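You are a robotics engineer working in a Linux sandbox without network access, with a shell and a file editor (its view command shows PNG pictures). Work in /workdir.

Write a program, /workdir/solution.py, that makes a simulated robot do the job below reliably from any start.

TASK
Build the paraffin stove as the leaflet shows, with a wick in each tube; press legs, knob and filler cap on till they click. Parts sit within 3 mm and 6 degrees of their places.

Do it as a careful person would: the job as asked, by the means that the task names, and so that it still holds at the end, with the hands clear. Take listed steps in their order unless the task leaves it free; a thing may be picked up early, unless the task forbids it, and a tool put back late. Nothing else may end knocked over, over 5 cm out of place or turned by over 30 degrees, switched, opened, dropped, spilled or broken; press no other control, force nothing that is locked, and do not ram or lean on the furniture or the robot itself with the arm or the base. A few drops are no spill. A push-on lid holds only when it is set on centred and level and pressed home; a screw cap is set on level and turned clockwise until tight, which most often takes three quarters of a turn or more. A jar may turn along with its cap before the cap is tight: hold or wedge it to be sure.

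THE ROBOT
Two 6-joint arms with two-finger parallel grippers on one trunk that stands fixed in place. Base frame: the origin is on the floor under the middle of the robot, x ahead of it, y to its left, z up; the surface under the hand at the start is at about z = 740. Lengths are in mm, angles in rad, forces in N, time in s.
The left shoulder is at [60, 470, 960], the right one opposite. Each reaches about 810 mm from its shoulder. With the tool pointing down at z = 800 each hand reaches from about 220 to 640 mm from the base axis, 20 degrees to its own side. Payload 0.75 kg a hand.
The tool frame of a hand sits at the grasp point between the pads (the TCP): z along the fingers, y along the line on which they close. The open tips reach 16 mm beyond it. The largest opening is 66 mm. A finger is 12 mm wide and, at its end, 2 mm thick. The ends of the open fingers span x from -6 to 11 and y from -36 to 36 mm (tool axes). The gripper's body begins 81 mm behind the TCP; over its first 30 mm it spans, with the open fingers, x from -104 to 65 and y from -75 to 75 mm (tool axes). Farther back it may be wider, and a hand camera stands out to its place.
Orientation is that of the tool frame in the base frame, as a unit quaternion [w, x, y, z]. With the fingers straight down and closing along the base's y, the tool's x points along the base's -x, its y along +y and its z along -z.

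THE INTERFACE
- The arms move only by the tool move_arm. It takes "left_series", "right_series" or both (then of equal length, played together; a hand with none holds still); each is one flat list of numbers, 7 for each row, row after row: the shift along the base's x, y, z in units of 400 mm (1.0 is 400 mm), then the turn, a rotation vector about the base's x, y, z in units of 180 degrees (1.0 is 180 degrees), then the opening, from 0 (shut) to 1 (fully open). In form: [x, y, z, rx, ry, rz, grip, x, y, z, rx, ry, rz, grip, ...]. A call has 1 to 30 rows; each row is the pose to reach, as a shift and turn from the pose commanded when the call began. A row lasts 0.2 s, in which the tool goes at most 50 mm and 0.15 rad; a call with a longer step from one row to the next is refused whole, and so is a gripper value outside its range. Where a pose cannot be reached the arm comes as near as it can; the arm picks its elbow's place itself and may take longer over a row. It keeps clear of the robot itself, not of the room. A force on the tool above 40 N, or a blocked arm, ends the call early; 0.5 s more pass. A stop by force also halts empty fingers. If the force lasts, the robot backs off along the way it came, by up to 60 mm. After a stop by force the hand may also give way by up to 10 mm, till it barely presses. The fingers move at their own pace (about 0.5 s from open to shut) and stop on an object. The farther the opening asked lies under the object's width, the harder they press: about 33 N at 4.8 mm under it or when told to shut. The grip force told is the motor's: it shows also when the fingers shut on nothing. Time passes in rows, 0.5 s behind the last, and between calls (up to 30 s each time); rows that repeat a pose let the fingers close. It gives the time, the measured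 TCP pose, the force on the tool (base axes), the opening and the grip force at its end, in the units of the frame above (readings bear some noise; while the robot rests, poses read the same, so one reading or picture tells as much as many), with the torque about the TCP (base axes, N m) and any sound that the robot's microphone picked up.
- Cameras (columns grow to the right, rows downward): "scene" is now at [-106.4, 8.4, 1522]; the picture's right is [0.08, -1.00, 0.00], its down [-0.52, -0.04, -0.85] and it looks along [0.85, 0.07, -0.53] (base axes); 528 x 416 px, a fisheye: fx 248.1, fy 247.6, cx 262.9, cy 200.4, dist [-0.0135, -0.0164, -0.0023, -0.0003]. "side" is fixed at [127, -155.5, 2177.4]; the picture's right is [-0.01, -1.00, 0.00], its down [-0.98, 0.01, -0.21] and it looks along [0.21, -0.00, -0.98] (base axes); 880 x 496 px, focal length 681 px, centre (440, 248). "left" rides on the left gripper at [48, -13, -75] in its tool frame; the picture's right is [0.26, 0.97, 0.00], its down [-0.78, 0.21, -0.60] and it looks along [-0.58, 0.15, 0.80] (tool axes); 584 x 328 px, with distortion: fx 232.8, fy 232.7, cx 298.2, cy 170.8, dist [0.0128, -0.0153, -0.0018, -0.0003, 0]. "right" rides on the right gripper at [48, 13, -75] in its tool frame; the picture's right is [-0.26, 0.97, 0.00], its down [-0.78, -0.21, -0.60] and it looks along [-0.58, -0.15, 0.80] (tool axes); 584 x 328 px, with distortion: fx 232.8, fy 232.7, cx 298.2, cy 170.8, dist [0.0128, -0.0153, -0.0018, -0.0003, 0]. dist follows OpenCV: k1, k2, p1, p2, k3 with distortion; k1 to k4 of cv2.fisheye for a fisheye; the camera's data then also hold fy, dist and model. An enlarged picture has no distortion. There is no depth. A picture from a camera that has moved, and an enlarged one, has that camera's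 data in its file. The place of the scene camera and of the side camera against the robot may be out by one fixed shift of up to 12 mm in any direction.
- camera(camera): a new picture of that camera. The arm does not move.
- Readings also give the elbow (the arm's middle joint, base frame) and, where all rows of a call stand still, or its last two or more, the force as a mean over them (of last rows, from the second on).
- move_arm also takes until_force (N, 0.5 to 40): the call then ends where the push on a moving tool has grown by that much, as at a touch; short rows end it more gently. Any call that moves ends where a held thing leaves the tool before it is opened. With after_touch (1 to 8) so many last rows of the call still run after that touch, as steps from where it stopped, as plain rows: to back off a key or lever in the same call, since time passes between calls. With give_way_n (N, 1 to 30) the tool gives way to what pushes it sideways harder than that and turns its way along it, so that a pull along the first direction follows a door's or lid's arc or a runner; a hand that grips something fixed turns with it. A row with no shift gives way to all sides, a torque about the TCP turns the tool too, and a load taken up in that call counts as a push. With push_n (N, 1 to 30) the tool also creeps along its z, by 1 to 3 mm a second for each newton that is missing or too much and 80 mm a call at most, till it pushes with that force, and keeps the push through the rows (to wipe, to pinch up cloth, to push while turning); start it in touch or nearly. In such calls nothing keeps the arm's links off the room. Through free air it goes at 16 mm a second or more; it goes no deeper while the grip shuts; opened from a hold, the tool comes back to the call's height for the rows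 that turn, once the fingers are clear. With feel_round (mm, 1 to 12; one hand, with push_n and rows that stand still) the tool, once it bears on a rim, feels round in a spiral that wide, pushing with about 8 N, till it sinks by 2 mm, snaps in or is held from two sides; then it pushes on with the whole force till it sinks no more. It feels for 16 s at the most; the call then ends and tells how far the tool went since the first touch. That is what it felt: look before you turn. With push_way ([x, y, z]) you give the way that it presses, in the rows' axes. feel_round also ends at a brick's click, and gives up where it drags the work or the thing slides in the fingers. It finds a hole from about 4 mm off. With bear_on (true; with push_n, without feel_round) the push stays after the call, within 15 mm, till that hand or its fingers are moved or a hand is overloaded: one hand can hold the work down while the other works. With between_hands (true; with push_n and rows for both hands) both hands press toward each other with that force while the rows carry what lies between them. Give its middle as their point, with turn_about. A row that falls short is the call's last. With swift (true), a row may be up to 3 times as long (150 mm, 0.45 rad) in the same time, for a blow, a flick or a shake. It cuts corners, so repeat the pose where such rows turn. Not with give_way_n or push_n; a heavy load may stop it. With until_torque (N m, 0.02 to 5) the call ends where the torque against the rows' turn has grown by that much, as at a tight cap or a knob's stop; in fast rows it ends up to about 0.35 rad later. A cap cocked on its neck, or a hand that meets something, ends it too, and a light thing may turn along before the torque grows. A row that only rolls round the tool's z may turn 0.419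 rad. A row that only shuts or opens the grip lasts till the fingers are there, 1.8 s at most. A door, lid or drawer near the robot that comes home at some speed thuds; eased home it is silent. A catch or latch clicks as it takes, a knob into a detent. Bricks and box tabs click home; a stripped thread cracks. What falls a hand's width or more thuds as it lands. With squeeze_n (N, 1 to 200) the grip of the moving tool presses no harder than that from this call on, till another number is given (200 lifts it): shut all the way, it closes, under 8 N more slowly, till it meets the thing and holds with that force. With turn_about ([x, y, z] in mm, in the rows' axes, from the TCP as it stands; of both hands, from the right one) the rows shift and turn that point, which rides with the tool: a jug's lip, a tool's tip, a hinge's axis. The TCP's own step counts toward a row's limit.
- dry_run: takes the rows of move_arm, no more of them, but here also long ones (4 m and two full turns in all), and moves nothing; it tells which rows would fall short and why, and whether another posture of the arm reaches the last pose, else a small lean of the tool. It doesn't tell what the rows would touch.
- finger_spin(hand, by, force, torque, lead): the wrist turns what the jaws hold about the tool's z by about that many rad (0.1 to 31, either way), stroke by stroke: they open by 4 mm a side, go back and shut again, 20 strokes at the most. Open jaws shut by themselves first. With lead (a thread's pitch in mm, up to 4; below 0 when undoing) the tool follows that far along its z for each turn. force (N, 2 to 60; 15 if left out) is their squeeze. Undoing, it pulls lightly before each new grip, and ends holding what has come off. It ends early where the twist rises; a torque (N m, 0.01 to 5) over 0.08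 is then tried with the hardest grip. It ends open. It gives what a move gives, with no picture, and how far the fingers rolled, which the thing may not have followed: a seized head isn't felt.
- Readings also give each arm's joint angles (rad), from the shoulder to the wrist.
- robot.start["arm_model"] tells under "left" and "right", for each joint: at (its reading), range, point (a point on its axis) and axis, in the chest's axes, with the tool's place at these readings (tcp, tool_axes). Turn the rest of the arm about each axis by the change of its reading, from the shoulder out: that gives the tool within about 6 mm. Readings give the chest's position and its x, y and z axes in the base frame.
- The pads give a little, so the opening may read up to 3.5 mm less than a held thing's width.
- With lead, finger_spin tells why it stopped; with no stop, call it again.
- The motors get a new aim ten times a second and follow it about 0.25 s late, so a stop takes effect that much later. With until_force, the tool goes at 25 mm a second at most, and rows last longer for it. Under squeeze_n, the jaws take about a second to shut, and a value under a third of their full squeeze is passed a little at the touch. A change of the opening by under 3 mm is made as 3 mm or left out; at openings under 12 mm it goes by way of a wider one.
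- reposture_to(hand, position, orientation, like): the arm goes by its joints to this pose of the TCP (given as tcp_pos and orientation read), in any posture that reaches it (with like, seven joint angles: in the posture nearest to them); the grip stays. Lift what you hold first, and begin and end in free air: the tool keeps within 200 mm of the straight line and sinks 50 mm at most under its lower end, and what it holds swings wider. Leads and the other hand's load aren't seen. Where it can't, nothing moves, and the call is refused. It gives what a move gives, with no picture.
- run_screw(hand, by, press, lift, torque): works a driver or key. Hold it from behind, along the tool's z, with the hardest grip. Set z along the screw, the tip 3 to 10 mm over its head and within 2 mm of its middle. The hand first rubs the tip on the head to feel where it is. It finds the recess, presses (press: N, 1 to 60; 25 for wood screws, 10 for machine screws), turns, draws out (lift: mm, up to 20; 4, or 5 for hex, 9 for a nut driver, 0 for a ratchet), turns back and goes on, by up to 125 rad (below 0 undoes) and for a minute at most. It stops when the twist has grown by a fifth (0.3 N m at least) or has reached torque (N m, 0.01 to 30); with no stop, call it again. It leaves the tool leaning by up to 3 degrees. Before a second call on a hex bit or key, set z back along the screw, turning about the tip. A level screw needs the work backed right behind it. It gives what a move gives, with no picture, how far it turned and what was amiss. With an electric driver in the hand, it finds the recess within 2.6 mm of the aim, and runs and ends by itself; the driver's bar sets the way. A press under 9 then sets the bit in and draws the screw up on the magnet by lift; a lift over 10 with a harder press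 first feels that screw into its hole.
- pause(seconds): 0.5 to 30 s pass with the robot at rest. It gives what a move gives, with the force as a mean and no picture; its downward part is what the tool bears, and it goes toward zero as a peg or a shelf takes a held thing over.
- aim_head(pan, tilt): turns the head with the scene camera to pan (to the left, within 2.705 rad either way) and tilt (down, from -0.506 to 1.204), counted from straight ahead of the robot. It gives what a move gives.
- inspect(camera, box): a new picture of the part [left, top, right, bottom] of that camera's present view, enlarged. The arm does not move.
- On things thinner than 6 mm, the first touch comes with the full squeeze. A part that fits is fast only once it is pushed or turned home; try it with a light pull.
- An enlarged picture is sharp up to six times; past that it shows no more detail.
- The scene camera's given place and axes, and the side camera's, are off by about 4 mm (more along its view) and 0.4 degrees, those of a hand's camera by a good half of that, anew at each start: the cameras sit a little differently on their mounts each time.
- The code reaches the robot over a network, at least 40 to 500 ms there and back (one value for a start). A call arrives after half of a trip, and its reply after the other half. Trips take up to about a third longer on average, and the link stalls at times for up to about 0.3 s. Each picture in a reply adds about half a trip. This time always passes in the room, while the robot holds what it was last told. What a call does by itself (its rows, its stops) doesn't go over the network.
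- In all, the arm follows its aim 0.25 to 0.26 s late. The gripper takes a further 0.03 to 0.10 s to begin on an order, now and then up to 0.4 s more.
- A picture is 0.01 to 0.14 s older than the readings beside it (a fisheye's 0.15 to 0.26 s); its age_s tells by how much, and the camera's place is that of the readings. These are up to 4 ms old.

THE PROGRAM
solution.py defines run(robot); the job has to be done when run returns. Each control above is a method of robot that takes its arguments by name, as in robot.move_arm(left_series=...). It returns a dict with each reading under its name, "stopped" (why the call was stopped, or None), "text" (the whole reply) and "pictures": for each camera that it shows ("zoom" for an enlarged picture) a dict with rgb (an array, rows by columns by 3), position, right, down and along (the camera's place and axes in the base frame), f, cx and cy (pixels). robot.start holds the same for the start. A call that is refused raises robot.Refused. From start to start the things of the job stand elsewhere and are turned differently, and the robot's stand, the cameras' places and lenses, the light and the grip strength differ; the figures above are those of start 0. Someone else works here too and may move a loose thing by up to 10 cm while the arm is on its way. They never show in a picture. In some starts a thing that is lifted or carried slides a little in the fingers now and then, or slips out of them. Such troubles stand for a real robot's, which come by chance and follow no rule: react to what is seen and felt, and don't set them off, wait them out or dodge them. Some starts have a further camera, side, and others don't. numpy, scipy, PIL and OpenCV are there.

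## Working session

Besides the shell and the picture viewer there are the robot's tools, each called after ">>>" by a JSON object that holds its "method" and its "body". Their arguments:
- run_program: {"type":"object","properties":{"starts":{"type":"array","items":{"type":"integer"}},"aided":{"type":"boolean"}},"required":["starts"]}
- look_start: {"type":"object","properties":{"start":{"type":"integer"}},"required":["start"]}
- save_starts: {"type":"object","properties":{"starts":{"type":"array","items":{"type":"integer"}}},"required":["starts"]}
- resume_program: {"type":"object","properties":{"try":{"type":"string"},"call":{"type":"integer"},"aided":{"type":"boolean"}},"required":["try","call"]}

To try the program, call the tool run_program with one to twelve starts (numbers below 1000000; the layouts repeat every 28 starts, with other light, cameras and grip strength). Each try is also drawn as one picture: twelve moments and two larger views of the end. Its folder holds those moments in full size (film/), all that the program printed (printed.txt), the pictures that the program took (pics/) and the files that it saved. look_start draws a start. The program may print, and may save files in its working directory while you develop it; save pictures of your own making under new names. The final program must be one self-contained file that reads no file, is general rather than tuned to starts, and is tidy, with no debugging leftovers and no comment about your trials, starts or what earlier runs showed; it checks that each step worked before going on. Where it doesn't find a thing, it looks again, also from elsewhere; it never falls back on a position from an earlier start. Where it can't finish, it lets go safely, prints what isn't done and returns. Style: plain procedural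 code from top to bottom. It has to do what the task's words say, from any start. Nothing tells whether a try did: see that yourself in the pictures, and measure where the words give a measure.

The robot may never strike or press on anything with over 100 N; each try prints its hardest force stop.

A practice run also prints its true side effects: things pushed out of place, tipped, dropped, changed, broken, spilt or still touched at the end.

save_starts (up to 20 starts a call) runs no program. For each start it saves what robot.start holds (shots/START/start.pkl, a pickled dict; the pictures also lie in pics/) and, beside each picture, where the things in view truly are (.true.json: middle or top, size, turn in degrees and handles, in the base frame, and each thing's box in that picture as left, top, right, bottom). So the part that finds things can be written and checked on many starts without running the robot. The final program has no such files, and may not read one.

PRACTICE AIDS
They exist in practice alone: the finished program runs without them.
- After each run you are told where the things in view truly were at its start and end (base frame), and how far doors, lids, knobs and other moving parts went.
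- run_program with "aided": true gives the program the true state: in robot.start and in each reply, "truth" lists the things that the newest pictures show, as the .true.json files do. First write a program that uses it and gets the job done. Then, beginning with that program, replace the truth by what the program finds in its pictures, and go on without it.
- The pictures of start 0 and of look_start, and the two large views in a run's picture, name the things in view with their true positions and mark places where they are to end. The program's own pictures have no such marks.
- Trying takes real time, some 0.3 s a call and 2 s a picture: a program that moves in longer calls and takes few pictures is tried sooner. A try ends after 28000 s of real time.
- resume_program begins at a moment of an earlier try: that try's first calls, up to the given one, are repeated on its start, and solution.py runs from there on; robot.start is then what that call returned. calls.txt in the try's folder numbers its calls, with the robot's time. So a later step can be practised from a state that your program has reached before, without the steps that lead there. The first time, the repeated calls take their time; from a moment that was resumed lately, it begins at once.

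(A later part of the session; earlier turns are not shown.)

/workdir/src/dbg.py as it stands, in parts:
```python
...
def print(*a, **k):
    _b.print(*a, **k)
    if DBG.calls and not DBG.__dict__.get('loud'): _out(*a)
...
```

>>> {"method": "run_program", "body": {"starts": [100,101,102,103,104,105,106,107,108,109,110,111]}}

```text
start 100: the program ran to its end; ended at 1075 s after 689 calls; force stops 0; side effects: none; picture: runs/033_start100/film.png
truly, at the start (base frame, mm): stove tank middle [522.0, -55.0, 819.0], turned -91.0 degrees; glass fibre wick middle [364.0, 282.0, 793.0], turned -91.0 degrees; glass fibre wick middle [364.0, 246.0, 793.0], turned -91.0 degrees; glass fibre wick middle [363.0, 210.0, 793.0], turned -91.0 degrees; glass fibre wick middle [363.0, 174.0, 793.0], turned -91.0 degrees; glass fibre wick middle [409.0, 282.0, 793.0], turned -91.0 degrees; glass fibre wick middle [409.0, 246.0, 793.0], turned -91.0 degrees; glass fibre wick middle [408.0, 210.0, 793.0], turned -91.0 degrees; glass fibre wick middle [408.0, 174.0, 793.0], turned -91.0 degrees; inner sleeve middle [452.0, -229.0, 794.0], turned -91.0 degrees; outer sleeve middle [381.0, -397.0, 797.0], turned 22.0 degrees; wind shield middle [600.0, -339.0, 798.0], turned -148.0 degrees; flame spreader middle [362.0, -253.0, 766.0], turned -91.0 degrees; pot stand middle [553.0, 200.0, 775.0], turned -91.0 degrees; stove leg middle [362.0, 122.0, 840.0], turned -91.0 degrees; stove leg middle [362.0, 82.0, 840.0], turned -91.0 degrees
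truly, at the end (base frame, mm): stove tank middle [522.0, -55.0, 819.0], turned -92.0 degrees; glass fibre wick middle [560.0, -42.0, 855.0], turned -72.0 degrees; glass fibre wick middle [540.0, -20.0, 855.0], turned -70.0 degrees; glass fibre wick middle [511.0, -20.0, 855.0], turned -77.0 degrees; glass fibre wick middle [490.0, -40.0, 855.0], turned -129.0 degrees; glass fibre wick middle [560.0, -70.0, 855.0], turned -74.0 degrees; glass fibre wick middle [538.0, -91.0, 855.0], turned -59.0 degrees; glass fibre wick middle [510.0, -91.0, 855.0], turned -68.0 degrees; glass fibre wick middle [489.0, -69.0, 855.0], turned -60.0 degrees; inner sleeve middle [524.0, -55.0, 920.0], turned -106.0 degrees; outer sleeve middle [526.0, -55.0, 923.0], turned 20.0 degrees; wind shield middle [524.0, -56.0, 924.0], turned -118.0 degrees; flame spreader middle [524.0, -54.0, 969.0], turned -122.0 degrees; pot stand middle [523.0, -55.0, 991.0], turned 149.0 degrees; stove leg middle [483.0, 22.0, 903.0], turned -68.0 degrees; stove leg middle [479.0, -130.0, 903.0], turned -113.0 degrees
the stove is built

start 101: the program ran to its end; ended at 955 s after 694 calls; force stops 0; side effects: none; picture: runs/033_start101/film.png
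truly, at the start (base frame, mm): stove tank middle [485.0, -71.0, 819.0], turned -92.0 degrees; glass fibre wick middle [332.0, 268.0, 793.0], turned -92.0 degrees; glass fibre wick middle [331.0, 232.0, 793.0], turned -92.0 degrees; glass fibre wick middle [330.0, 196.0, 793.0], turned -92.0 degrees; glass fibre wick middle [329.0, 160.0, 793.0], turned -92.0 degrees; glass fibre wick middle [377.0, 267.0, 793.0], turned -92.0 degrees; glass fibre wick middle [376.0, 231.0, 793.0], turned -92.0 degrees; glass fibre wick middle [375.0, 195.0, 793.0], turned -92.0 degrees; glass fibre wick middle [374.0, 159.0, 793.0], turned -92.0 degrees; inner sleeve middle [414.0, -244.0, 794.0], turned -92.0 degrees; outer sleeve middle [334.0, -381.0, 797.0], turned 17.0 degrees; wind shield middle [609.0, -325.0, 798.0], turned 98.0 degrees; flame spreader middle [323.0, -267.0, 766.0], turned -92.0 degrees; pot stand middle [520.0, 183.0, 775.0], turned -92.0 degrees; stove leg middle [328.0, 108.0, 840.0], turned -92.0 degrees; stove leg middle [327.0, 68.0, 840.0], turned -92.0 degrees
truly, at the end (base frame, mm): stove tank middle [486.0, -71.0, 819.0], turned -91.0 degrees; glass fibre wick middle [524.0, -57.0, 855.0], turned -69.0 degrees; glass fibre wick middle [505.0, -36.0, 855.0], turned -61.0 degrees; glass fibre wick middle [475.0, -35.0, 855.0], turned -62.0 degrees; glass fibre wick middle [453.0, -85.0, 855.0], turned -57.0 degrees; glass fibre wick middle [524.0, -87.0, 855.0], turned -66.0 degrees; glass fibre wick middle [504.0, -107.0, 855.0], turned -58.0 degrees; glass fibre wick middle [473.0, -107.0, 855.0], turned -65.0 degrees; glass fibre wick middle [453.0, -57.0, 855.0], turned -45.0 degrees; inner sleeve middle [489.0, -71.0, 920.0], turned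 -61.0 degrees; outer sleeve middle [488.0, -70.0, 923.0], turned 14.0 degrees; wind shield middle [489.0, -70.0, 924.0], turned 131.0 degrees; flame spreader middle [489.0, -70.0, 969.0], turned -106.0 degrees; pot stand middle [489.0, -72.0, 991.0], turned -91.0 degrees; stove leg middle [447.0, 6.0, 903.0], turned -64.0 degrees; stove leg middle [577.0, -73.0, 903.0], turned -98.0 degrees
trying again: the leg has slipped out of the fingers
the stove is built

start 102: the program ran to its end; ended at 1052 s after 732 calls; force stops 0; side effects: none; picture: runs/033_start102/film.png
truly, at the start (base frame, mm): stove tank middle [542.0, 42.0, 819.0], turned -91.0 degrees; glass fibre wick middle [385.0, 379.0, 793.0], turned -91.0 degrees; glass fibre wick middle [384.0, 343.0, 793.0], turned -91.0 degrees; glass fibre wick middle [384.0, 307.0, 793.0], turned -91.0 degrees; glass fibre wick middle [383.0, 271.0, 793.0], turned -91.0 degrees; glass fibre wick middle [430.0, 378.0, 793.0], turned -91.0 degrees; glass fibre wick middle [429.0, 342.0, 793.0], turned -91.0 degrees; glass fibre wick middle [429.0, 306.0, 793.0], turned -91.0 degrees; glass fibre wick middle [428.0, 270.0, 793.0], turned -91.0 degrees; inner sleeve middle [508.0, -165.0, 794.0], turned 173.0 degrees; outer sleeve middle [385.0, -287.0, 797.0], turned 1.0 degrees; wind shield middle [645.0, -199.0, 798.0], turned -94.0 degrees; flame spreader middle [382.0, -156.0, 766.0], turned -91.0 degrees; pot stand middle [574.0, 296.0, 775.0], turned -91.0 degrees; stove leg middle [383.0, 219.0, 840.0], turned -91.0 degrees; stove leg middle [382.0, 179.0, 840.0], turned -91.0 degrees
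truly, at the end (base frame, mm): stove tank middle [542.0, 41.0, 819.0], turned -91.0 degrees; glass fibre wick middle [581.0, 26.0, 855.0], turned -59.0 degrees; glass fibre wick middle [561.0, 76.0, 855.0], turned -89.0 degrees; glass fibre wick middle [532.0, 78.0, 855.0], turned -85.0 degrees; glass fibre wick middle [509.0, 57.0, 855.0], turned -40.0 degrees; glass fibre wick middle [581.0, 56.0, 855.0], turned -84.0 degrees; glass fibre wick middle [559.0, 5.0, 855.0], turned -70.0 degrees; glass fibre wick middle [530.0, 7.0, 855.0], turned -79.0 degrees; glass fibre wick middle [509.0, 27.0, 855.0], turned -37.0 degrees; inner sleeve middle [545.0, 42.0, 920.0], turned -142.0 degrees; outer sleeve middle [546.0, 40.0, 923.0], turned 43.0 degrees; wind shield middle [546.0, 41.0, 924.0], turned 4.0 degrees; flame spreader middle [545.0, 41.0, 969.0], turned -61.0 degrees; pot stand middle [544.0, 40.0, 991.0], turned 149.0 degrees; stove leg middle [634.0, 40.0, 903.0], turned -52.0 degrees; stove leg middle [503.0, 118.0, 903.0], turned -79.0 degrees
trying again: the outer sleeve does not go home
the stove is built

start 103: the program ran to its end; ended at 1033 s after 664 calls; force stops 1, the hardest at 48 N; side effects: none; picture: runs/033_start103/film.png
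truly, at the start (base frame, mm): stove tank middle [480.0, 45.0, 819.0], turned -89.0 degrees; glass fibre wick middle [310.0, 376.0, 793.0], turned -89.0 degrees; glass fibre wick middle [311.0, 340.0, 793.0], turned -89.0 degrees; glass fibre wick middle [312.0, 304.0, 793.0], turned -89.0 degrees; glass fibre wick middle [312.0, 268.0, 793.0], turned -89.0 degrees; glass fibre wick middle [355.0, 377.0, 793.0], turned -89.0 degrees; glass fibre wick middle [356.0, 341.0, 793.0], turned -89.0 degrees; glass fibre wick middle [357.0, 305.0, 793.0], turned -89.0 degrees; glass fibre wick middle [357.0, 269.0, 793.0], turned -89.0 degrees; inner sleeve middle [417.0, -132.0, 794.0], turned -89.0 degrees; outer sleeve middle [410.0, -232.0, 797.0], turned 6.0 degrees; wind shield middle [609.0, -245.0, 798.0], turned -159.0 degrees; flame spreader middle [292.0, -175.0, 766.0], turned 177.0 degrees; pot stand middle [502.0, 301.0, 775.0], turned -89.0 degrees; stove leg middle [314.0, 216.0, 840.0], turned -89.0 degrees; stove leg middle [315.0, 176.0, 840.0], turned -89.0 degrees
truly, at the end (base frame, mm): stove tank middle [480.0, 45.0, 819.0], turned -89.0 degrees; glass fibre wick middle [518.0, 32.0, 855.0], turned -114.0 degrees; glass fibre wick middle [496.0, 81.0, 855.0], turned -103.0 degrees; glass fibre wick middle [467.0, 80.0, 855.0], turned -82.0 degrees; glass fibre wick middle [447.0, 30.0, 855.0], turned -101.0 degrees; glass fibre wick middle [517.0, 61.0, 855.0], turned -96.0 degrees; glass fibre wick middle [498.0, 10.0, 855.0], turned -120.0 degrees; glass fibre wick middle [468.0, 9.0, 855.0], turned -95.0 degrees; glass fibre wick middle [446.0, 59.0, 855.0], turned -49.0 degrees; inner sleeve middle [483.0, 45.0, 920.0], turned -74.0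 degrees; outer sleeve middle [482.0, 45.0, 923.0], turned -28.0 degrees; wind shield middle [482.0, 45.0, 924.0], turned -164.0 degrees; flame spreader middle [484.0, 46.0, 969.0], turned -154.0 degrees; pot stand middle [482.0, 45.0, 991.0], turned -89.0 degrees; stove leg middle [571.0, 47.0, 903.0], turned -99.0 degrees; stove leg middle [437.0, 120.0, 903.0], turned -72.0 degrees
the stove is built

start 104: the program ran to its end; ended at 1242 s after 765 calls; force stops 0; side effects: none; picture: runs/033_start104/film.png
truly, at the start (base frame, mm): stove tank middle [530.0, -20.0, 819.0], turned -90.0 degrees; glass fibre wick middle [368.0, 315.0, 793.0], turned -90.0 degrees; glass fibre wick middle [368.0, 279.0, 793.0], turned -90.0 degrees; glass fibre wick middle [368.0, 243.0, 793.0], turned -90.0 degrees; glass fibre wick middle [368.0, 207.0, 793.0], turned -90.0 degrees; glass fibre wick middle [413.0, 315.0, 793.0], turned -90.0 degrees; glass fibre wick middle [413.0, 279.0, 793.0], turned -90.0 degrees; glass fibre wick middle [413.0, 243.0, 793.0], turned -90.0 degrees; glass fibre wick middle [413.0, 207.0, 793.0], turned -90.0 degrees; inner sleeve middle [331.0, 0.0, 794.0], turned 8.0 degrees; outer sleeve middle [476.0, -427.0, 793.0], turned 15.0 degrees; wind shield middle [657.0, -268.0, 798.0], turned -22.0 degrees; flame spreader middle [391.0, -222.0, 766.0], turned 0.0 degrees; pot stand middle [558.0, 235.0, 775.0], turned -90.0 degrees; stove leg middle [368.0, 155.0, 840.0], turned -90.0 degrees; stove leg middle [368.0, 115.0, 840.0], turned -90.0 degrees
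truly, at the end (base frame, mm): stove tank middle [530.0, -20.0, 819.0], turned -90.0 degrees; glass fibre wick middle [568.0, -6.0, 855.0], turned -67.0 degrees; glass fibre wick middle [547.0, 15.0, 855.0], turned -73.0 degrees; glass fibre wick middle [518.0, 16.0, 855.0], turned -82.0 degrees; glass fibre wick middle [497.0, -5.0, 855.0], turned -116.0 degrees; glass fibre wick middle [568.0, -35.0, 855.0], turned -60.0 degrees; glass fibre wick middle [547.0, -55.0, 855.0], turned -62.0 degrees; glass fibre wick middle [517.0, -56.0, 855.0], turned -61.0 degrees; glass fibre wick middle [497.0, -35.0, 855.0], turned -51.0 degrees; inner sleeve middle [534.0, -19.0, 920.0], turned -22.0 degrees; outer sleeve middle [532.0, -20.0, 923.0], turned 99.0 degrees; wind shield middle [533.0, -21.0, 924.0], turned -19.0 degrees; flame spreader middle [534.0, -20.0, 969.0], turned 44.0 degrees; pot stand middle [533.0, -20.0, 991.0], turned -90.0 degrees; stove leg middle [489.0, 56.0, 903.0], turned -74.0 degrees; stove leg middle [489.0, -96.0, 903.0], turned -105.0 degrees
trying again: the pot stand cannot be handed over
the stove is built

start 105: the program ran to its end; ended at 905 s after 657 calls; force stops 0; side effects: none; picture: runs/033_start105/film.png
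truly, at the start (base frame, mm): stove tank middle [489.0, 35.0, 819.0], turned -90.0 degrees; glass fibre wick middle [327.0, 370.0, 793.0], turned -90.0 degrees; glass fibre wick middle [327.0, 334.0, 793.0], turned -90.0 degrees; glass fibre wick middle [327.0, 298.0, 793.0], turned -90.0 degrees; glass fibre wick middle [327.0, 262.0, 793.0], turned -90.0 degrees; glass fibre wick middle [372.0, 370.0, 793.0], turned -90.0 degrees; glass fibre wick middle [372.0, 334.0, 793.0], turned -90.0 degrees; glass fibre wick middle [372.0, 298.0, 793.0], turned -90.0 degrees; glass fibre wick middle [372.0, 262.0, 793.0], turned -90.0 degrees; inner sleeve middle [406.0, -156.0, 794.0], turned 158.0 degrees; outer sleeve middle [381.0, -314.0, 797.0], turned -173.0 degrees; wind shield middle [605.0, -206.0, 798.0], turned -148.0 degrees; flame spreader middle [278.0, -157.0, 763.0], turned -49.0 degrees; pot stand middle [517.0, 290.0, 775.0], turned -90.0 degrees; stove leg middle [327.0, 210.0, 840.0], turned -90.0 degrees; stove leg middle [327.0, 170.0, 840.0], turned -90.0 degrees
truly, at the end (base frame, mm): stove tank middle [489.0, 35.0, 819.0], turned -90.0 degrees; glass fibre wick middle [527.0, 21.0, 855.0], turned -124.0 degrees; glass fibre wick middle [506.0, 71.0, 855.0], turned -99.0 degrees; glass fibre wick middle [477.0, 71.0, 855.0], turned -81.0 degrees; glass fibre wick middle [456.0, 21.0, 855.0], turned -97.0 degrees; glass fibre wick middle [528.0, 51.0, 855.0], turned -100.0 degrees; glass fibre wick middle [506.0, 0.0, 855.0], turned -70.0 degrees; glass fibre wick middle [477.0, 0.0, 855.0], turned -89.0 degrees; glass fibre wick middle [456.0, 50.0, 855.0], turned -44.0 degrees; inner sleeve middle [492.0, 36.0, 920.0], turned 113.0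 degrees; outer sleeve middle [493.0, 35.0, 923.0], turned 167.0 degrees; wind shield middle [493.0, 36.0, 924.0], turned -153.0 degrees; flame spreader middle [492.0, 37.0, 969.0], turned -150.0 degrees; pot stand middle [491.0, 36.0, 991.0], turned -90.0 degrees; stove leg middle [580.0, 36.0, 903.0], turned -114.0 degrees; stove leg middle [448.0, 111.0, 903.0], turned -67.0 degrees
the stove is built

start 106: the program ran to its end; ended at 748 s after 561 calls; force stops 0; side effects: st shield is still touched; picture: runs/033_start106/film.png
truly, at the start (base frame, mm): stove tank middle [490.0, -99.0, 819.0], turned -90.0 degrees; glass fibre wick middle [325.0, 234.0, 793.0], turned -90.0 degrees; glass fibre wick middle [326.0, 198.0, 793.0], turned -90.0 degrees; glass fibre wick middle [326.0, 162.0, 793.0], turned -90.0 degrees; glass fibre wick middle [326.0, 126.0, 793.0], turned -90.0 degrees; glass fibre wick middle [370.0, 235.0, 793.0], turned -90.0 degrees; glass fibre wick middle [371.0, 199.0, 793.0], turned -90.0 degrees; glass fibre wick middle [371.0, 163.0, 793.0], turned -90.0 degrees; glass fibre wick middle [371.0, 127.0, 793.0], turned -90.0 degrees; inner sleeve middle [424.0, -275.0, 794.0], turned -90.0 degrees; outer sleeve middle [399.0, -507.0, 793.0], turned 135.0 degrees; wind shield middle [559.0, -364.0, 798.0], turned -175.0 degrees; flame spreader middle [334.0, -301.0, 766.0], turned -90.0 degrees; pot stand middle [516.0, 156.0, 775.0], turned -90.0 degrees; stove leg middle [326.0, 74.0, 840.0], turned -90.0 degrees; stove leg middle [327.0, 34.0, 840.0], turned -90.0 degrees
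truly, at the end (base frame, mm): stove tank middle [489.0, -99.0, 819.0], turned -90.0 degrees; glass fibre wick middle [508.0, -135.0, 855.0], turned -41.0 degrees; glass fibre wick middle [477.0, -135.0, 855.0], turned -77.0 degrees; glass fibre wick middle [457.0, -115.0, 855.0], turned -74.0 degrees; glass fibre wick middle [527.0, -114.0, 855.0], turned -121.0 degrees; glass fibre wick middle [528.0, -84.0, 855.0], turned -51.0 degrees; glass fibre wick middle [506.0, -63.0, 855.0], turned -60.0 degrees; glass fibre wick middle [477.0, -64.0, 855.0], turned -51.0 degrees; glass fibre wick middle [456.0, -85.0, 855.0], turned -54.0 degrees; inner sleeve middle [493.0, -99.0, 920.0], turned -59.0 degrees; outer sleeve middle [493.0, -99.0, 923.0], turned -159.0 degrees; wind shield middle [494.0, -98.0, 979.0], turned -144.0 degrees; flame spreader middle [334.0, -301.0, 766.0], turned -90.0 degrees; pot stand middle [516.0, 156.0, 775.0], turned -90.0 degrees; stove leg middle [327.0, 74.0, 840.0], turned -90.0 degrees; stove leg middle [327.0, 34.0, 840.0], turned -90.0 degrees
trying again: the right arm finds no clear way
trying again: the right arm finds no clear way
trying again: the right arm finds no clear way
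trying again: the right arm finds no clear way
trying again: the right arm finds no clear way
trying again: the right arm finds no clear way
trying again: the right arm finds no clear way
trying again: the right arm finds no clear way
trying again: the right arm finds no clear way
stopped: the wind shield could not be fitted; not fitted: wind shield, flame spreader, leg, leg, leg, pot stand
while clearing away: the right arm finds no clear way

start 107: the program ran to its end; ended at 1029 s after 684 calls; force stops 0; side effects: none; picture: runs/033_start107/film.png
truly, at the start (base frame, mm): stove tank middle [480.0, 28.0, 819.0], turned -92.0 degrees; glass fibre wick middle [330.0, 369.0, 793.0], turned -92.0 degrees; glass fibre wick middle [329.0, 333.0, 793.0], turned -92.0 degrees; glass fibre wick middle [328.0, 297.0, 793.0], turned -92.0 degrees; glass fibre wick middle [326.0, 261.0, 793.0], turned -92.0 degrees; glass fibre wick middle [375.0, 367.0, 793.0], turned -92.0 degrees; glass fibre wick middle [374.0, 331.0, 793.0], turned -92.0 degrees; glass fibre wick middle [373.0, 295.0, 793.0], turned -92.0 degrees; glass fibre wick middle [371.0, 259.0, 793.0], turned -92.0 degrees; inner sleeve middle [406.0, -144.0, 794.0], turned -92.0 degrees; outer sleeve middle [395.0, -337.0, 797.0], turned 180.0 degrees; wind shield middle [606.0, -214.0, 798.0], turned 108.0 degrees; flame spreader middle [315.0, -166.0, 766.0], turned -92.0 degrees; pot stand middle [517.0, 282.0, 775.0], turned -92.0 degrees; stove leg middle [324.0, 209.0, 840.0], turned -92.0 degrees; stove leg middle [323.0, 169.0, 840.0], turned -92.0 degrees
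truly, at the end (base frame, mm): stove tank middle [480.0, 28.0, 819.0], turned -92.0 degrees; glass fibre wick middle [518.0, 12.0, 855.0], turned -120.0 degrees; glass fibre wick middle [496.0, -8.0, 855.0], turned -79.0 degrees; glass fibre wick middle [467.0, -7.0, 855.0], turned -92.0 degrees; glass fibre wick middle [446.0, 15.0, 855.0], turned -103.0 degrees; glass fibre wick middle [519.0, 41.0, 855.0], turned -98.0 degrees; glass fibre wick middle [498.0, 64.0, 855.0], turned -101.0 degrees; glass fibre wick middle [470.0, 64.0, 855.0], turned -89.0 degrees; glass fibre wick middle [447.0, 44.0, 855.0], turned -47.0 degrees; inner sleeve middle [483.0, 28.0, 920.0], turned -78.0 degrees; outer sleeve middle [483.0, 27.0, 923.0], turned -116.0 degrees; wind shield middle [484.0, 29.0, 924.0], turned 121.0 degrees; flame spreader middle [483.0, 28.0, 969.0], turned -136.0 degrees; pot stand middle [483.0, 29.0, 991.0], turned -92.0 degrees; stove leg middle [571.0, 25.0, 903.0], turned -121.0 degrees; stove leg middle [442.0, 106.0, 903.0], turned -76.0 degrees
the stove is built

start 108: the program ran to its end; ended at 1010 s after 725 calls; force stops 0; side effects: none; picture: runs/033_start108/film.png
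truly, at the start (base frame, mm): stove tank middle [528.0, -2.0, 819.0], turned -92.0 degrees; glass fibre wick middle [377.0, 338.0, 793.0], turned -92.0 degrees; glass fibre wick middle [376.0, 302.0, 793.0], turned -92.0 degrees; glass fibre wick middle [374.0, 266.0, 793.0], turned -92.0 degrees; glass fibre wick middle [373.0, 230.0, 793.0], turned -92.0 degrees; glass fibre wick middle [422.0, 337.0, 793.0], turned -92.0 degrees; glass fibre wick middle [421.0, 301.0, 793.0], turned -92.0 degrees; glass fibre wick middle [419.0, 265.0, 793.0], turned -92.0 degrees; glass fibre wick middle [418.0, 229.0, 793.0], turned -92.0 degrees; inner sleeve middle [456.0, -175.0, 794.0], turned -92.0 degrees; outer sleeve middle [432.0, -304.0, 797.0], turned -92.0 degrees; wind shield middle [620.0, -260.0, 798.0], turned -81.0 degrees; flame spreader middle [324.0, -127.0, 766.0], turned 127.0 degrees; pot stand middle [564.0, 252.0, 775.0], turned -92.0 degrees; stove leg middle [372.0, 178.0, 840.0], turned -92.0 degrees; stove leg middle [371.0, 138.0, 840.0], turned -92.0 degrees
truly, at the end (base frame, mm): stove tank middle [528.0, -1.0, 819.0], turned -91.0 degrees; glass fibre wick middle [567.0, -17.0, 855.0], turned -73.0 degrees; glass fibre wick middle [545.0, -37.0, 855.0], turned -67.0 degrees; glass fibre wick middle [517.0, 34.0, 855.0], turned -75.0 degrees; glass fibre wick middle [495.0, -15.0, 855.0], turned -40.0 degrees; glass fibre wick middle [567.0, 12.0, 855.0], turned -70.0 degrees; glass fibre wick middle [547.0, 34.0, 855.0], turned -84.0 degrees; glass fibre wick middle [516.0, -36.0, 855.0], turned -54.0 degrees; glass fibre wick middle [496.0, 13.0, 855.0], turned -55.0 degrees; inner sleeve middle [531.0, -1.0, 920.0], turned -32.0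 degrees; outer sleeve middle [530.0, -1.0, 923.0], turned -112.0 degrees; wind shield middle [531.0, -1.0, 924.0], turned -85.0 degrees; flame spreader middle [532.0, 0.0, 969.0], turned 83.0 degrees; pot stand middle [531.0, -2.0, 991.0], turned 149.0 degrees; stove leg middle [489.0, 76.0, 903.0], turned -83.0 degrees; stove leg middle [486.0, -77.0, 903.0], turned -106.0 degrees
trying again: the inner sleeve is no longer where it was
the stove is built

start 109: the program ran to its end; ended at 947 s after 668 calls; force stops 0; side effects: none; picture: runs/033_start109/film.png
truly, at the start (base frame, mm): stove tank middle [494.0, -71.0, 819.0], turned -91.0 degrees; glass fibre wick middle [336.0, 266.0, 793.0], turned -91.0 degrees; glass fibre wick middle [335.0, 230.0, 793.0], turned -91.0 degrees; glass fibre wick middle [335.0, 194.0, 793.0], turned -91.0 degrees; glass fibre wick middle [335.0, 158.0, 793.0], turned -91.0 degrees; glass fibre wick middle [381.0, 265.0, 793.0], turned -91.0 degrees; glass fibre wick middle [380.0, 229.0, 793.0], turned -91.0 degrees; glass fibre wick middle [380.0, 193.0, 793.0], turned -91.0 degrees; glass fibre wick middle [380.0, 157.0, 793.0], turned -91.0 degrees; inner sleeve middle [464.0, -272.0, 794.0], turned 150.0 degrees; outer sleeve middle [374.0, -424.0, 797.0], turned -125.0 degrees; wind shield middle [619.0, -358.0, 798.0], turned -114.0 degrees; flame spreader middle [335.0, -269.0, 766.0], turned -91.0 degrees; pot stand middle [525.0, 184.0, 775.0], turned -91.0 degrees; stove leg middle [334.0, 106.0, 840.0], turned -91.0 degrees; stove leg middle [334.0, 66.0, 840.0], turned -91.0 degrees
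truly, at the end (base frame, mm): stove tank middle [494.0, -71.0, 819.0], turned -91.0 degrees; glass fibre wick middle [533.0, -58.0, 855.0], turned -69.0 degrees; glass fibre wick middle [513.0, -35.0, 855.0], turned -61.0 degrees; glass fibre wick middle [482.0, -35.0, 855.0], turned -72.0 degrees; glass fibre wick middle [461.0, -56.0, 855.0], turned -121.0 degrees; glass fibre wick middle [533.0, -87.0, 855.0], turned -74.0 degrees; glass fibre wick middle [511.0, -108.0, 855.0], turned -56.0 degrees; glass fibre wick middle [481.0, -107.0, 855.0], turned -73.0 degrees; glass fibre wick middle [461.0, -86.0, 855.0], turned -56.0 degrees; inner sleeve middle [498.0, -71.0, 920.0], turned 150.0 degrees; outer sleeve middle [498.0, -71.0, 923.0], turned -62.0 degrees; wind shield middle [498.0, -71.0, 924.0], turned -83.0 degrees; flame spreader middle [498.0, -71.0, 969.0], turned -120.0 degrees; pot stand middle [496.0, -71.0, 991.0], turned -90.0 degrees; stove leg middle [454.0, 6.0, 903.0], turned -75.0 degrees; stove leg middle [452.0, -147.0, 903.0], turned -117.0 degrees
the stove is built

start 110: the program ran to its end; ended at 1013 s after 692 calls; force stops 0; side effects: none; picture: runs/033_start110/film.png
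truly, at the start (base frame, mm): stove tank middle [530.0, -20.0, 819.0], turned -90.0 degrees; glass fibre wick middle [368.0, 315.0, 793.0], turned -90.0 degrees; glass fibre wick middle [368.0, 279.0, 793.0], turned -90.0 degrees; glass fibre wick middle [368.0, 243.0, 793.0], turned -90.0 degrees; glass fibre wick middle [368.0, 207.0, 793.0], turned -90.0 degrees; glass fibre wick middle [413.0, 315.0, 793.0], turned -90.0 degrees; glass fibre wick middle [413.0, 279.0, 793.0], turned -90.0 degrees; glass fibre wick middle [413.0, 243.0, 793.0], turned -90.0 degrees; glass fibre wick middle [413.0, 207.0, 793.0], turned -90.0 degrees; inner sleeve middle [463.0, -195.0, 794.0], turned -90.0 degrees; outer sleeve middle [361.0, -398.0, 794.0], turned 89.0 degrees; wind shield middle [653.0, -285.0, 798.0], turned 128.0 degrees; flame spreader middle [319.0, -279.0, 763.0], turned -94.0 degrees; pot stand middle [558.0, 235.0, 775.0], turned -90.0 degrees; stove leg middle [368.0, 155.0, 840.0], turned -90.0 degrees; stove leg middle [368.0, 115.0, 840.0], turned -90.0 degrees
truly, at the end (base frame, mm): stove tank middle [530.0, -20.0, 819.0], turned -90.0 degrees; glass fibre wick middle [568.0, -35.0, 855.0], turned -61.0 degrees; glass fibre wick middle [547.0, 16.0, 855.0], turned -73.0 degrees; glass fibre wick middle [518.0, 16.0, 855.0], turned -80.0 degrees; glass fibre wick middle [497.0, -5.0, 855.0], turned -116.0 degrees; glass fibre wick middle [568.0, -5.0, 855.0], turned -72.0 degrees; glass fibre wick middle [548.0, -56.0, 855.0], turned -62.0 degrees; glass fibre wick middle [519.0, -56.0, 855.0], turned -60.0 degrees; glass fibre wick middle [498.0, -35.0, 855.0], turned -50.0 degrees; inner sleeve middle [534.0, -19.0, 920.0], turned -105.0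 degrees; outer sleeve middle [534.0, -19.0, 923.0], turned 178.0 degrees; wind shield middle [533.0, -19.0, 924.0], turned 178.0 degrees; flame spreader middle [534.0, -19.0, 969.0], turned 11.0 degrees; pot stand middle [532.0, -21.0, 991.0], turned -90.0 degrees; stove leg middle [489.0, 56.0, 903.0], turned -75.0 degrees; stove leg middle [489.0, -96.0, 903.0], turned -105.0 degrees
the stove is built

start 111: the program ran to its end; ended at 1011 s after 673 calls; force stops 1, the hardest at 40 N; side effects: none; picture: runs/033_start111/film.png
truly, at the start (base frame, mm): stove tank middle [486.0, 44.0, 819.0], turned -91.0 degrees; glass fibre wick middle [332.0, 383.0, 793.0], turned -91.0 degrees; glass fibre wick middle [331.0, 347.0, 793.0], turned -91.0 degrees; glass fibre wick middle [330.0, 311.0, 793.0], turned -91.0 degrees; glass fibre wick middle [329.0, 275.0, 793.0], turned -91.0 degrees; glass fibre wick middle [376.0, 346.0, 793.0], turned -91.0 degrees; glass fibre wick middle [375.0, 310.0, 793.0], turned -91.0 degrees; glass fibre wick middle [374.0, 274.0, 793.0], turned -91.0 degrees; inner sleeve middle [415.0, -129.0, 794.0], turned -91.0 degrees; outer sleeve middle [383.0, -317.0, 797.0], turned -176.0 degrees; wind shield middle [600.0, -212.0, 798.0], turned -61.0 degrees; flame spreader middle [325.0, -152.0, 766.0], turned -91.0 degrees; pot stand middle [520.0, 299.0, 775.0], turned -91.0 degrees; stove leg middle [328.0, 223.0, 840.0], turned -91.0 degrees; stove leg middle [327.0, 183.0, 840.0], turned -91.0 degrees; stove leg middle [326.0, 143.0, 840.0], turned -91.0 degrees
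truly, at the end (base frame, mm): stove tank middle [486.0, 45.0, 819.0], turned -91.0 degrees; glass fibre wick middle [524.0, 29.0, 855.0], turned -119.0 degrees; glass fibre wick middle [504.0, 80.0, 855.0], turned -94.0 degrees; glass fibre wick middle [475.0, 80.0, 855.0], turned -89.0 degrees; glass fibre wick middle [453.0, 30.0, 855.0], turned -101.0 degrees; glass fibre wick middle [503.0, 9.0, 855.0], turned -87.0 degrees; glass fibre wick middle [473.0, 10.0, 855.0], turned -93.0 degrees; glass fibre wick middle [453.0, 60.0, 855.0], turned -49.0 degrees; inner sleeve middle [489.0, 44.0, 921.0], turned -74.0 degrees; outer sleeve middle [490.0, 44.0, 923.0], turned 161.0 degrees; wind shield middle [489.0, 45.0, 924.0], turned -65.0 degrees; flame spreader middle [489.0, 43.0, 969.0], turned -61.0 degrees; pot stand middle [490.0, 45.0, 991.0], turned -91.0 degrees; stove leg middle [577.0, 43.0, 903.0], turned -131.0 degrees; stove leg middle [447.0, 122.0, 903.0], turned -79.0 degrees; stove leg middle [443.0, -31.0, 903.0], turned -117.0 degrees
trying again: the knob lies otherwise than it seemed
the stove is built
```

```bash
cd /workdir; cat runs/033_start106/printed.txt | head -20; tail -32 runs/033_start106/calls.txt | cut -c1-220; ls runs/033_start106; ls runs/033_start106/pics | tail -12
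```

```text
trying again: the right arm finds no clear way
trying again: the right arm finds no clear way
trying again: the right arm finds no clear way
trying again: the right arm finds no clear way
trying again: the right arm finds no clear way
trying again: the right arm finds no clear way
trying again: the right arm finds no clear way
trying again: the right arm finds no clear way
trying again: the right arm finds no clear way
stopped: the wind shield could not be fitted; not fitted: wind shield, flame spreader, leg, leg, leg, pot stand
while clearing away: the right arm finds no clear way
529 696.9 s move_arm
530 698.0 s move_arm
531 699.6 s move_arm
532 701.8 s move_arm
533 701.8 s inspect
534 702.0 s inspect
535 704.2 s reposture_to
536 705.8 s reposture_to
537 706.8 s reposture_to
538 707.7 s move_arm
539 707.8 s inspect
540 710.0 s reposture_to
541 711.5 s reposture_to
542 712.5 s reposture_to
543 714.3 s reposture_to
544 715.9 s move_arm
545 715.9 s inspect
546 717.6 s move_arm
547 717.7 s inspect
548 719.6 s move_arm
549 720.8 s move_arm
550 722.3 s move_arm
551 724.3 s move_arm
552 724.3 s inspect
553 726.7 s inspect
554 729.4 s inspect
555 733.9 s inspect
556 736.5 s inspect
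557 738.9 s inspect
558 741.4 s inspect
559 746.1 s inspect
560 748.3 s inspect
calls.txt
film
film.png
pics
printed.txt
solution.py
604_zoom.json
604_zoom.png
605_zoom.json
605_zoom.png
607_zoom.json
607_zoom.png
608_zoom.json
608_zoom.png
609_zoom.json
609_zoom.png
610_zoom.json
610_zoom.png
```

View /workdir/runs/033_start106/film.png

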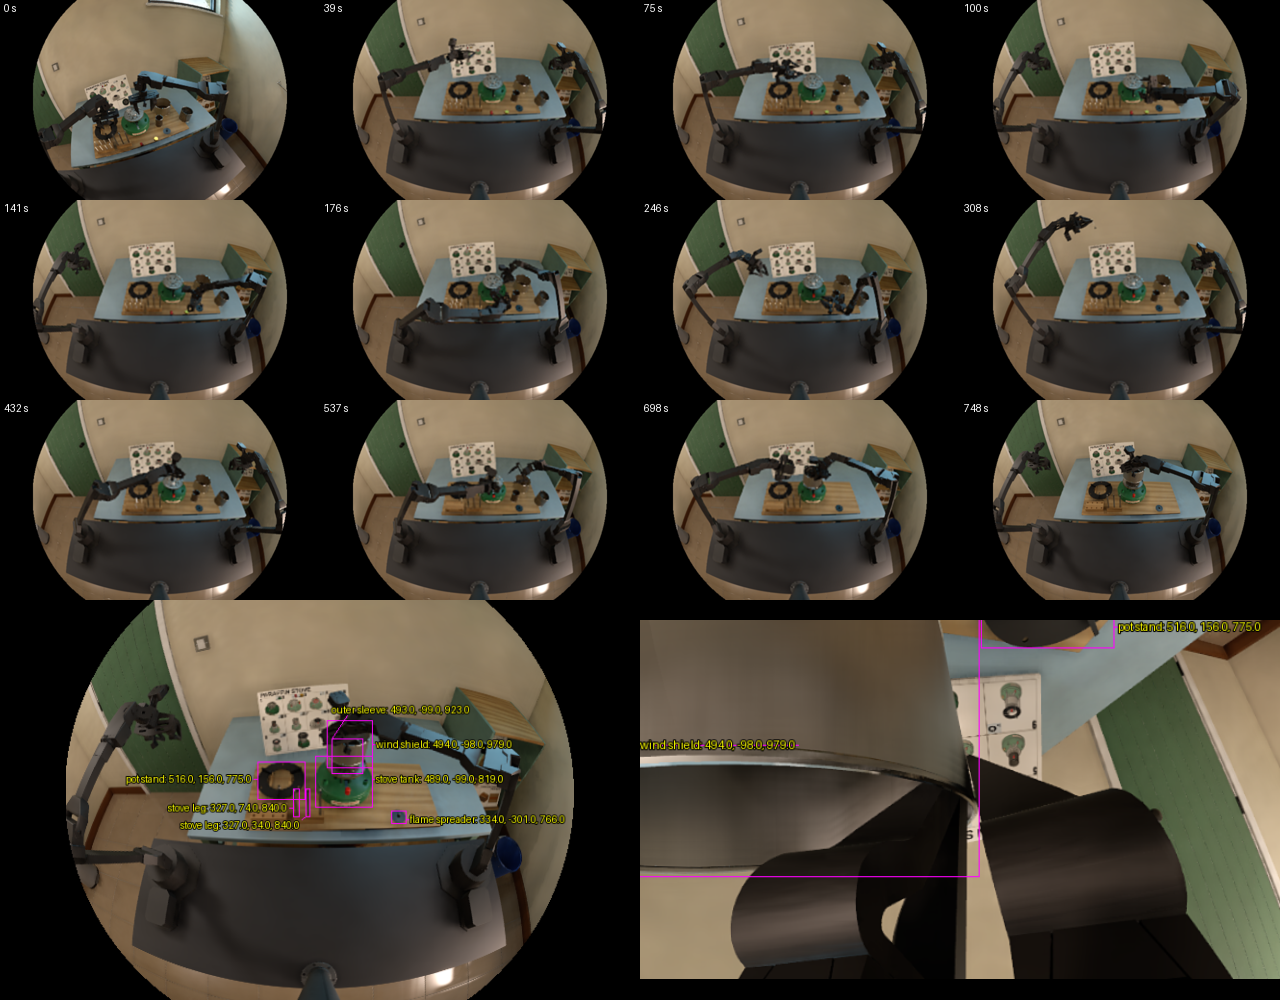

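```bash
cd /workdir; sed -n 512,534p runs/033_start106/calls.txt | tr '\n' ';'; echo; python3 - <<'E'
import json,glob,cv2,numpy as np
fs=sorted(glob.glob('runs/033_start106/pics/*_zoom.json'))[-22:-8]
ims=[]
for f in fs:
    d=json.load(open(f)); print(f[-13:-10],np.round(d['position']),round(d.get('f',0)),end=' | ')
    im=cv2.imread(f[:-4]+'png'); im=(255*(im/255.)**.7).astype(np.uint8)
    if d['position'][0]>0: im=im[::-1,::-1]
    im=cv2.resize(im,(420,236)); cv2.putText(im,f[-13:-10],(5,20),0,.6,(0,255,255),2); ims.append(im)
ims=ims[2:14]
cv2.imwrite('pics/a.png',np.vstack([np.hstack(ims[i:i+3]) for i in range(0,12,3)]))
E
```

```text
512 678.7 s reposture_to;513 680.6 s reposture_to;514 681.9 s reposture_to;515 681.9 s inspect;516 682.1 s inspect;517 684.2 s reposture_to;518 685.1 s move_arm;519 685.2 s inspect;520 688.0 s move_arm;521 688.0 s inspect;522 688.3 s inspect;523 688.7 s inspect;524 690.2 s move_arm;525 691.3 s move_arm;526 692.5 s move_arm;527 693.6 s move_arm;528 694.8 s move_arm;529 696.9 s move_arm;530 698.0 s move_arm;531 699.6 s move_arm;532 701.8 s move_arm;533 701.8 s inspect;534 702.0 s inspect;
554 [ 441. -398.  909.] 322 | 558 [-123.   -0. 1490.] 1399 | 563 [-123.   -0. 1490.] 1342 | 564 [ 409. -179. 1122.] 275 | 567 [ 416.  140. 1065.] 276 | 569 [-123.   -0. 1490.] 1376 | 570 [ 409. -177. 1032.] 270 | 571 [ 416.  140. 1066.] 390 | 582 [ 416.  139. 1067.] 421 | 583 [ 415. -208. 1064.] 357 | 588 [ 275.  -28. 1042.] 403 | 594 [ 336. -102. 1046.] 427 | 596 [ 361.  -85. 1014.] 336 | 601 [-123.   -0. 1490.] 1399 | 
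```

View /workdir/pics/a.png

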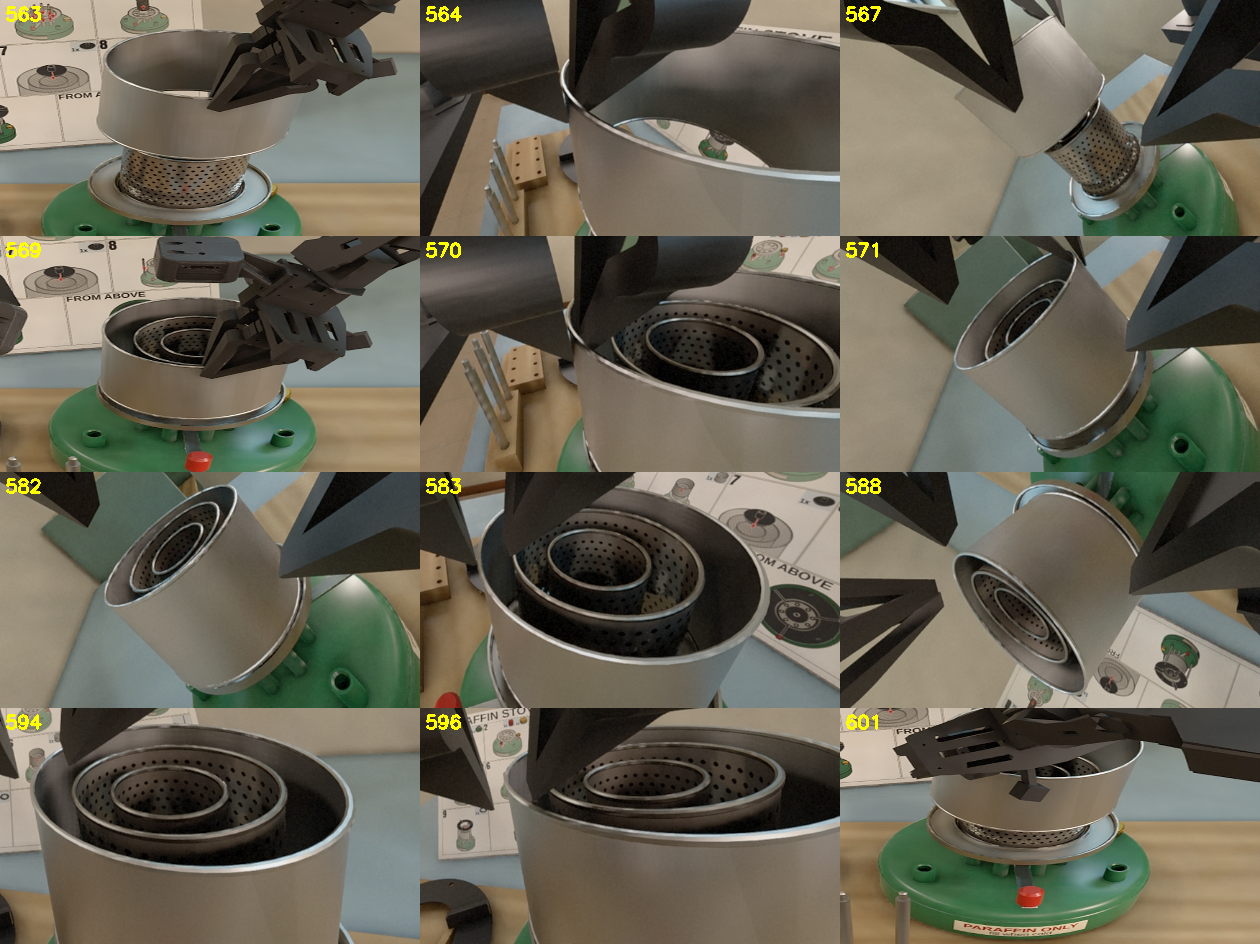

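```bash
cd /workdir; python3 - <<'E'
import cv2,numpy as np
ims=[]
for n in (582,588,583,594):
    im=cv2.imread(f'runs/033_start106/pics/{n}_zoom.png'); im=(255*(im/255.)**.7).astype(np.uint8)[::-1,::-1]
    ims.append(cv2.resize(im,(700,393),interpolation=cv2.INTER_CUBIC))
cv2.imwrite('pics/a.png',np.vstack([np.hstack(ims[:2]),np.hstack(ims[2:])]))
E
cat dev/full.py; grep -h "seated" runs/03[012]_*/say.txt | grep -i "shield" | awk '{print $3,$6,$7,$8,$9,$10,$11,$12,$13,$14}' | head -30
```

```text
_prepare = prepare
def prepare():
    save_state(f'b_{DBG.calls}'); _prepare(); save_state(f's0_{DBG.calls}')
def run(robot): guarded(_run, robot)
True [-0.86 -1.02 0.06] [ 0.04 -0.31]   
True [ 1.09 0.84 -0.17] [ 0.04 -0.59]  
True [ 1.06 -0.17 -0.01] [0.18 0.01]   
True [-1.04 -0.13 -0.72] [ 0.16 -0.09]   
True [-1.01 1.06 -0.67] [ 0.03 -0.15]   
True [-0.06 0.5 1.14] [-0.02 0.11]    
True [ 0.37 -1.03 0.3 ] [0.11 0.36]  
True [-0.66 -0.9 -0.3 ] [ 0.1 -0.19]  
True [ 0.59 -0.11 -0.43] [0.06 0.06]   
True [-0.28 0.11 -0.99] [ 0.16 -0.01]   
True [-0.84 1.09 -0.31] [ 0.1 -0.15]   
True [ 0.39 0.29 -0.4 ] [ 0.09 -0.19] 
True [ 0.96 1.76 -1.06] [-0.26 -0.49]   
True [0.67 0.18 0.32] [0.16 0.18]    
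True [-0.78 0.73 -0.4 ] [0.09 0. ]  
True [-0.22 0.81 0.6 ] [-0.03 0.02]   
True [ 0.19 -0.08 0.34] [0.3 0.08]   
True [-0.47 0.68 -1.28] [ 0.08 -0.21]   
True [ 0.81 -0.22 -0.39] [0.16 0.01]   
True [ 0.35 -1.17 -0.25] [0.03 0.03]   
True [-0.4 0.84 0.05] [-0.41 -0.04]    
```

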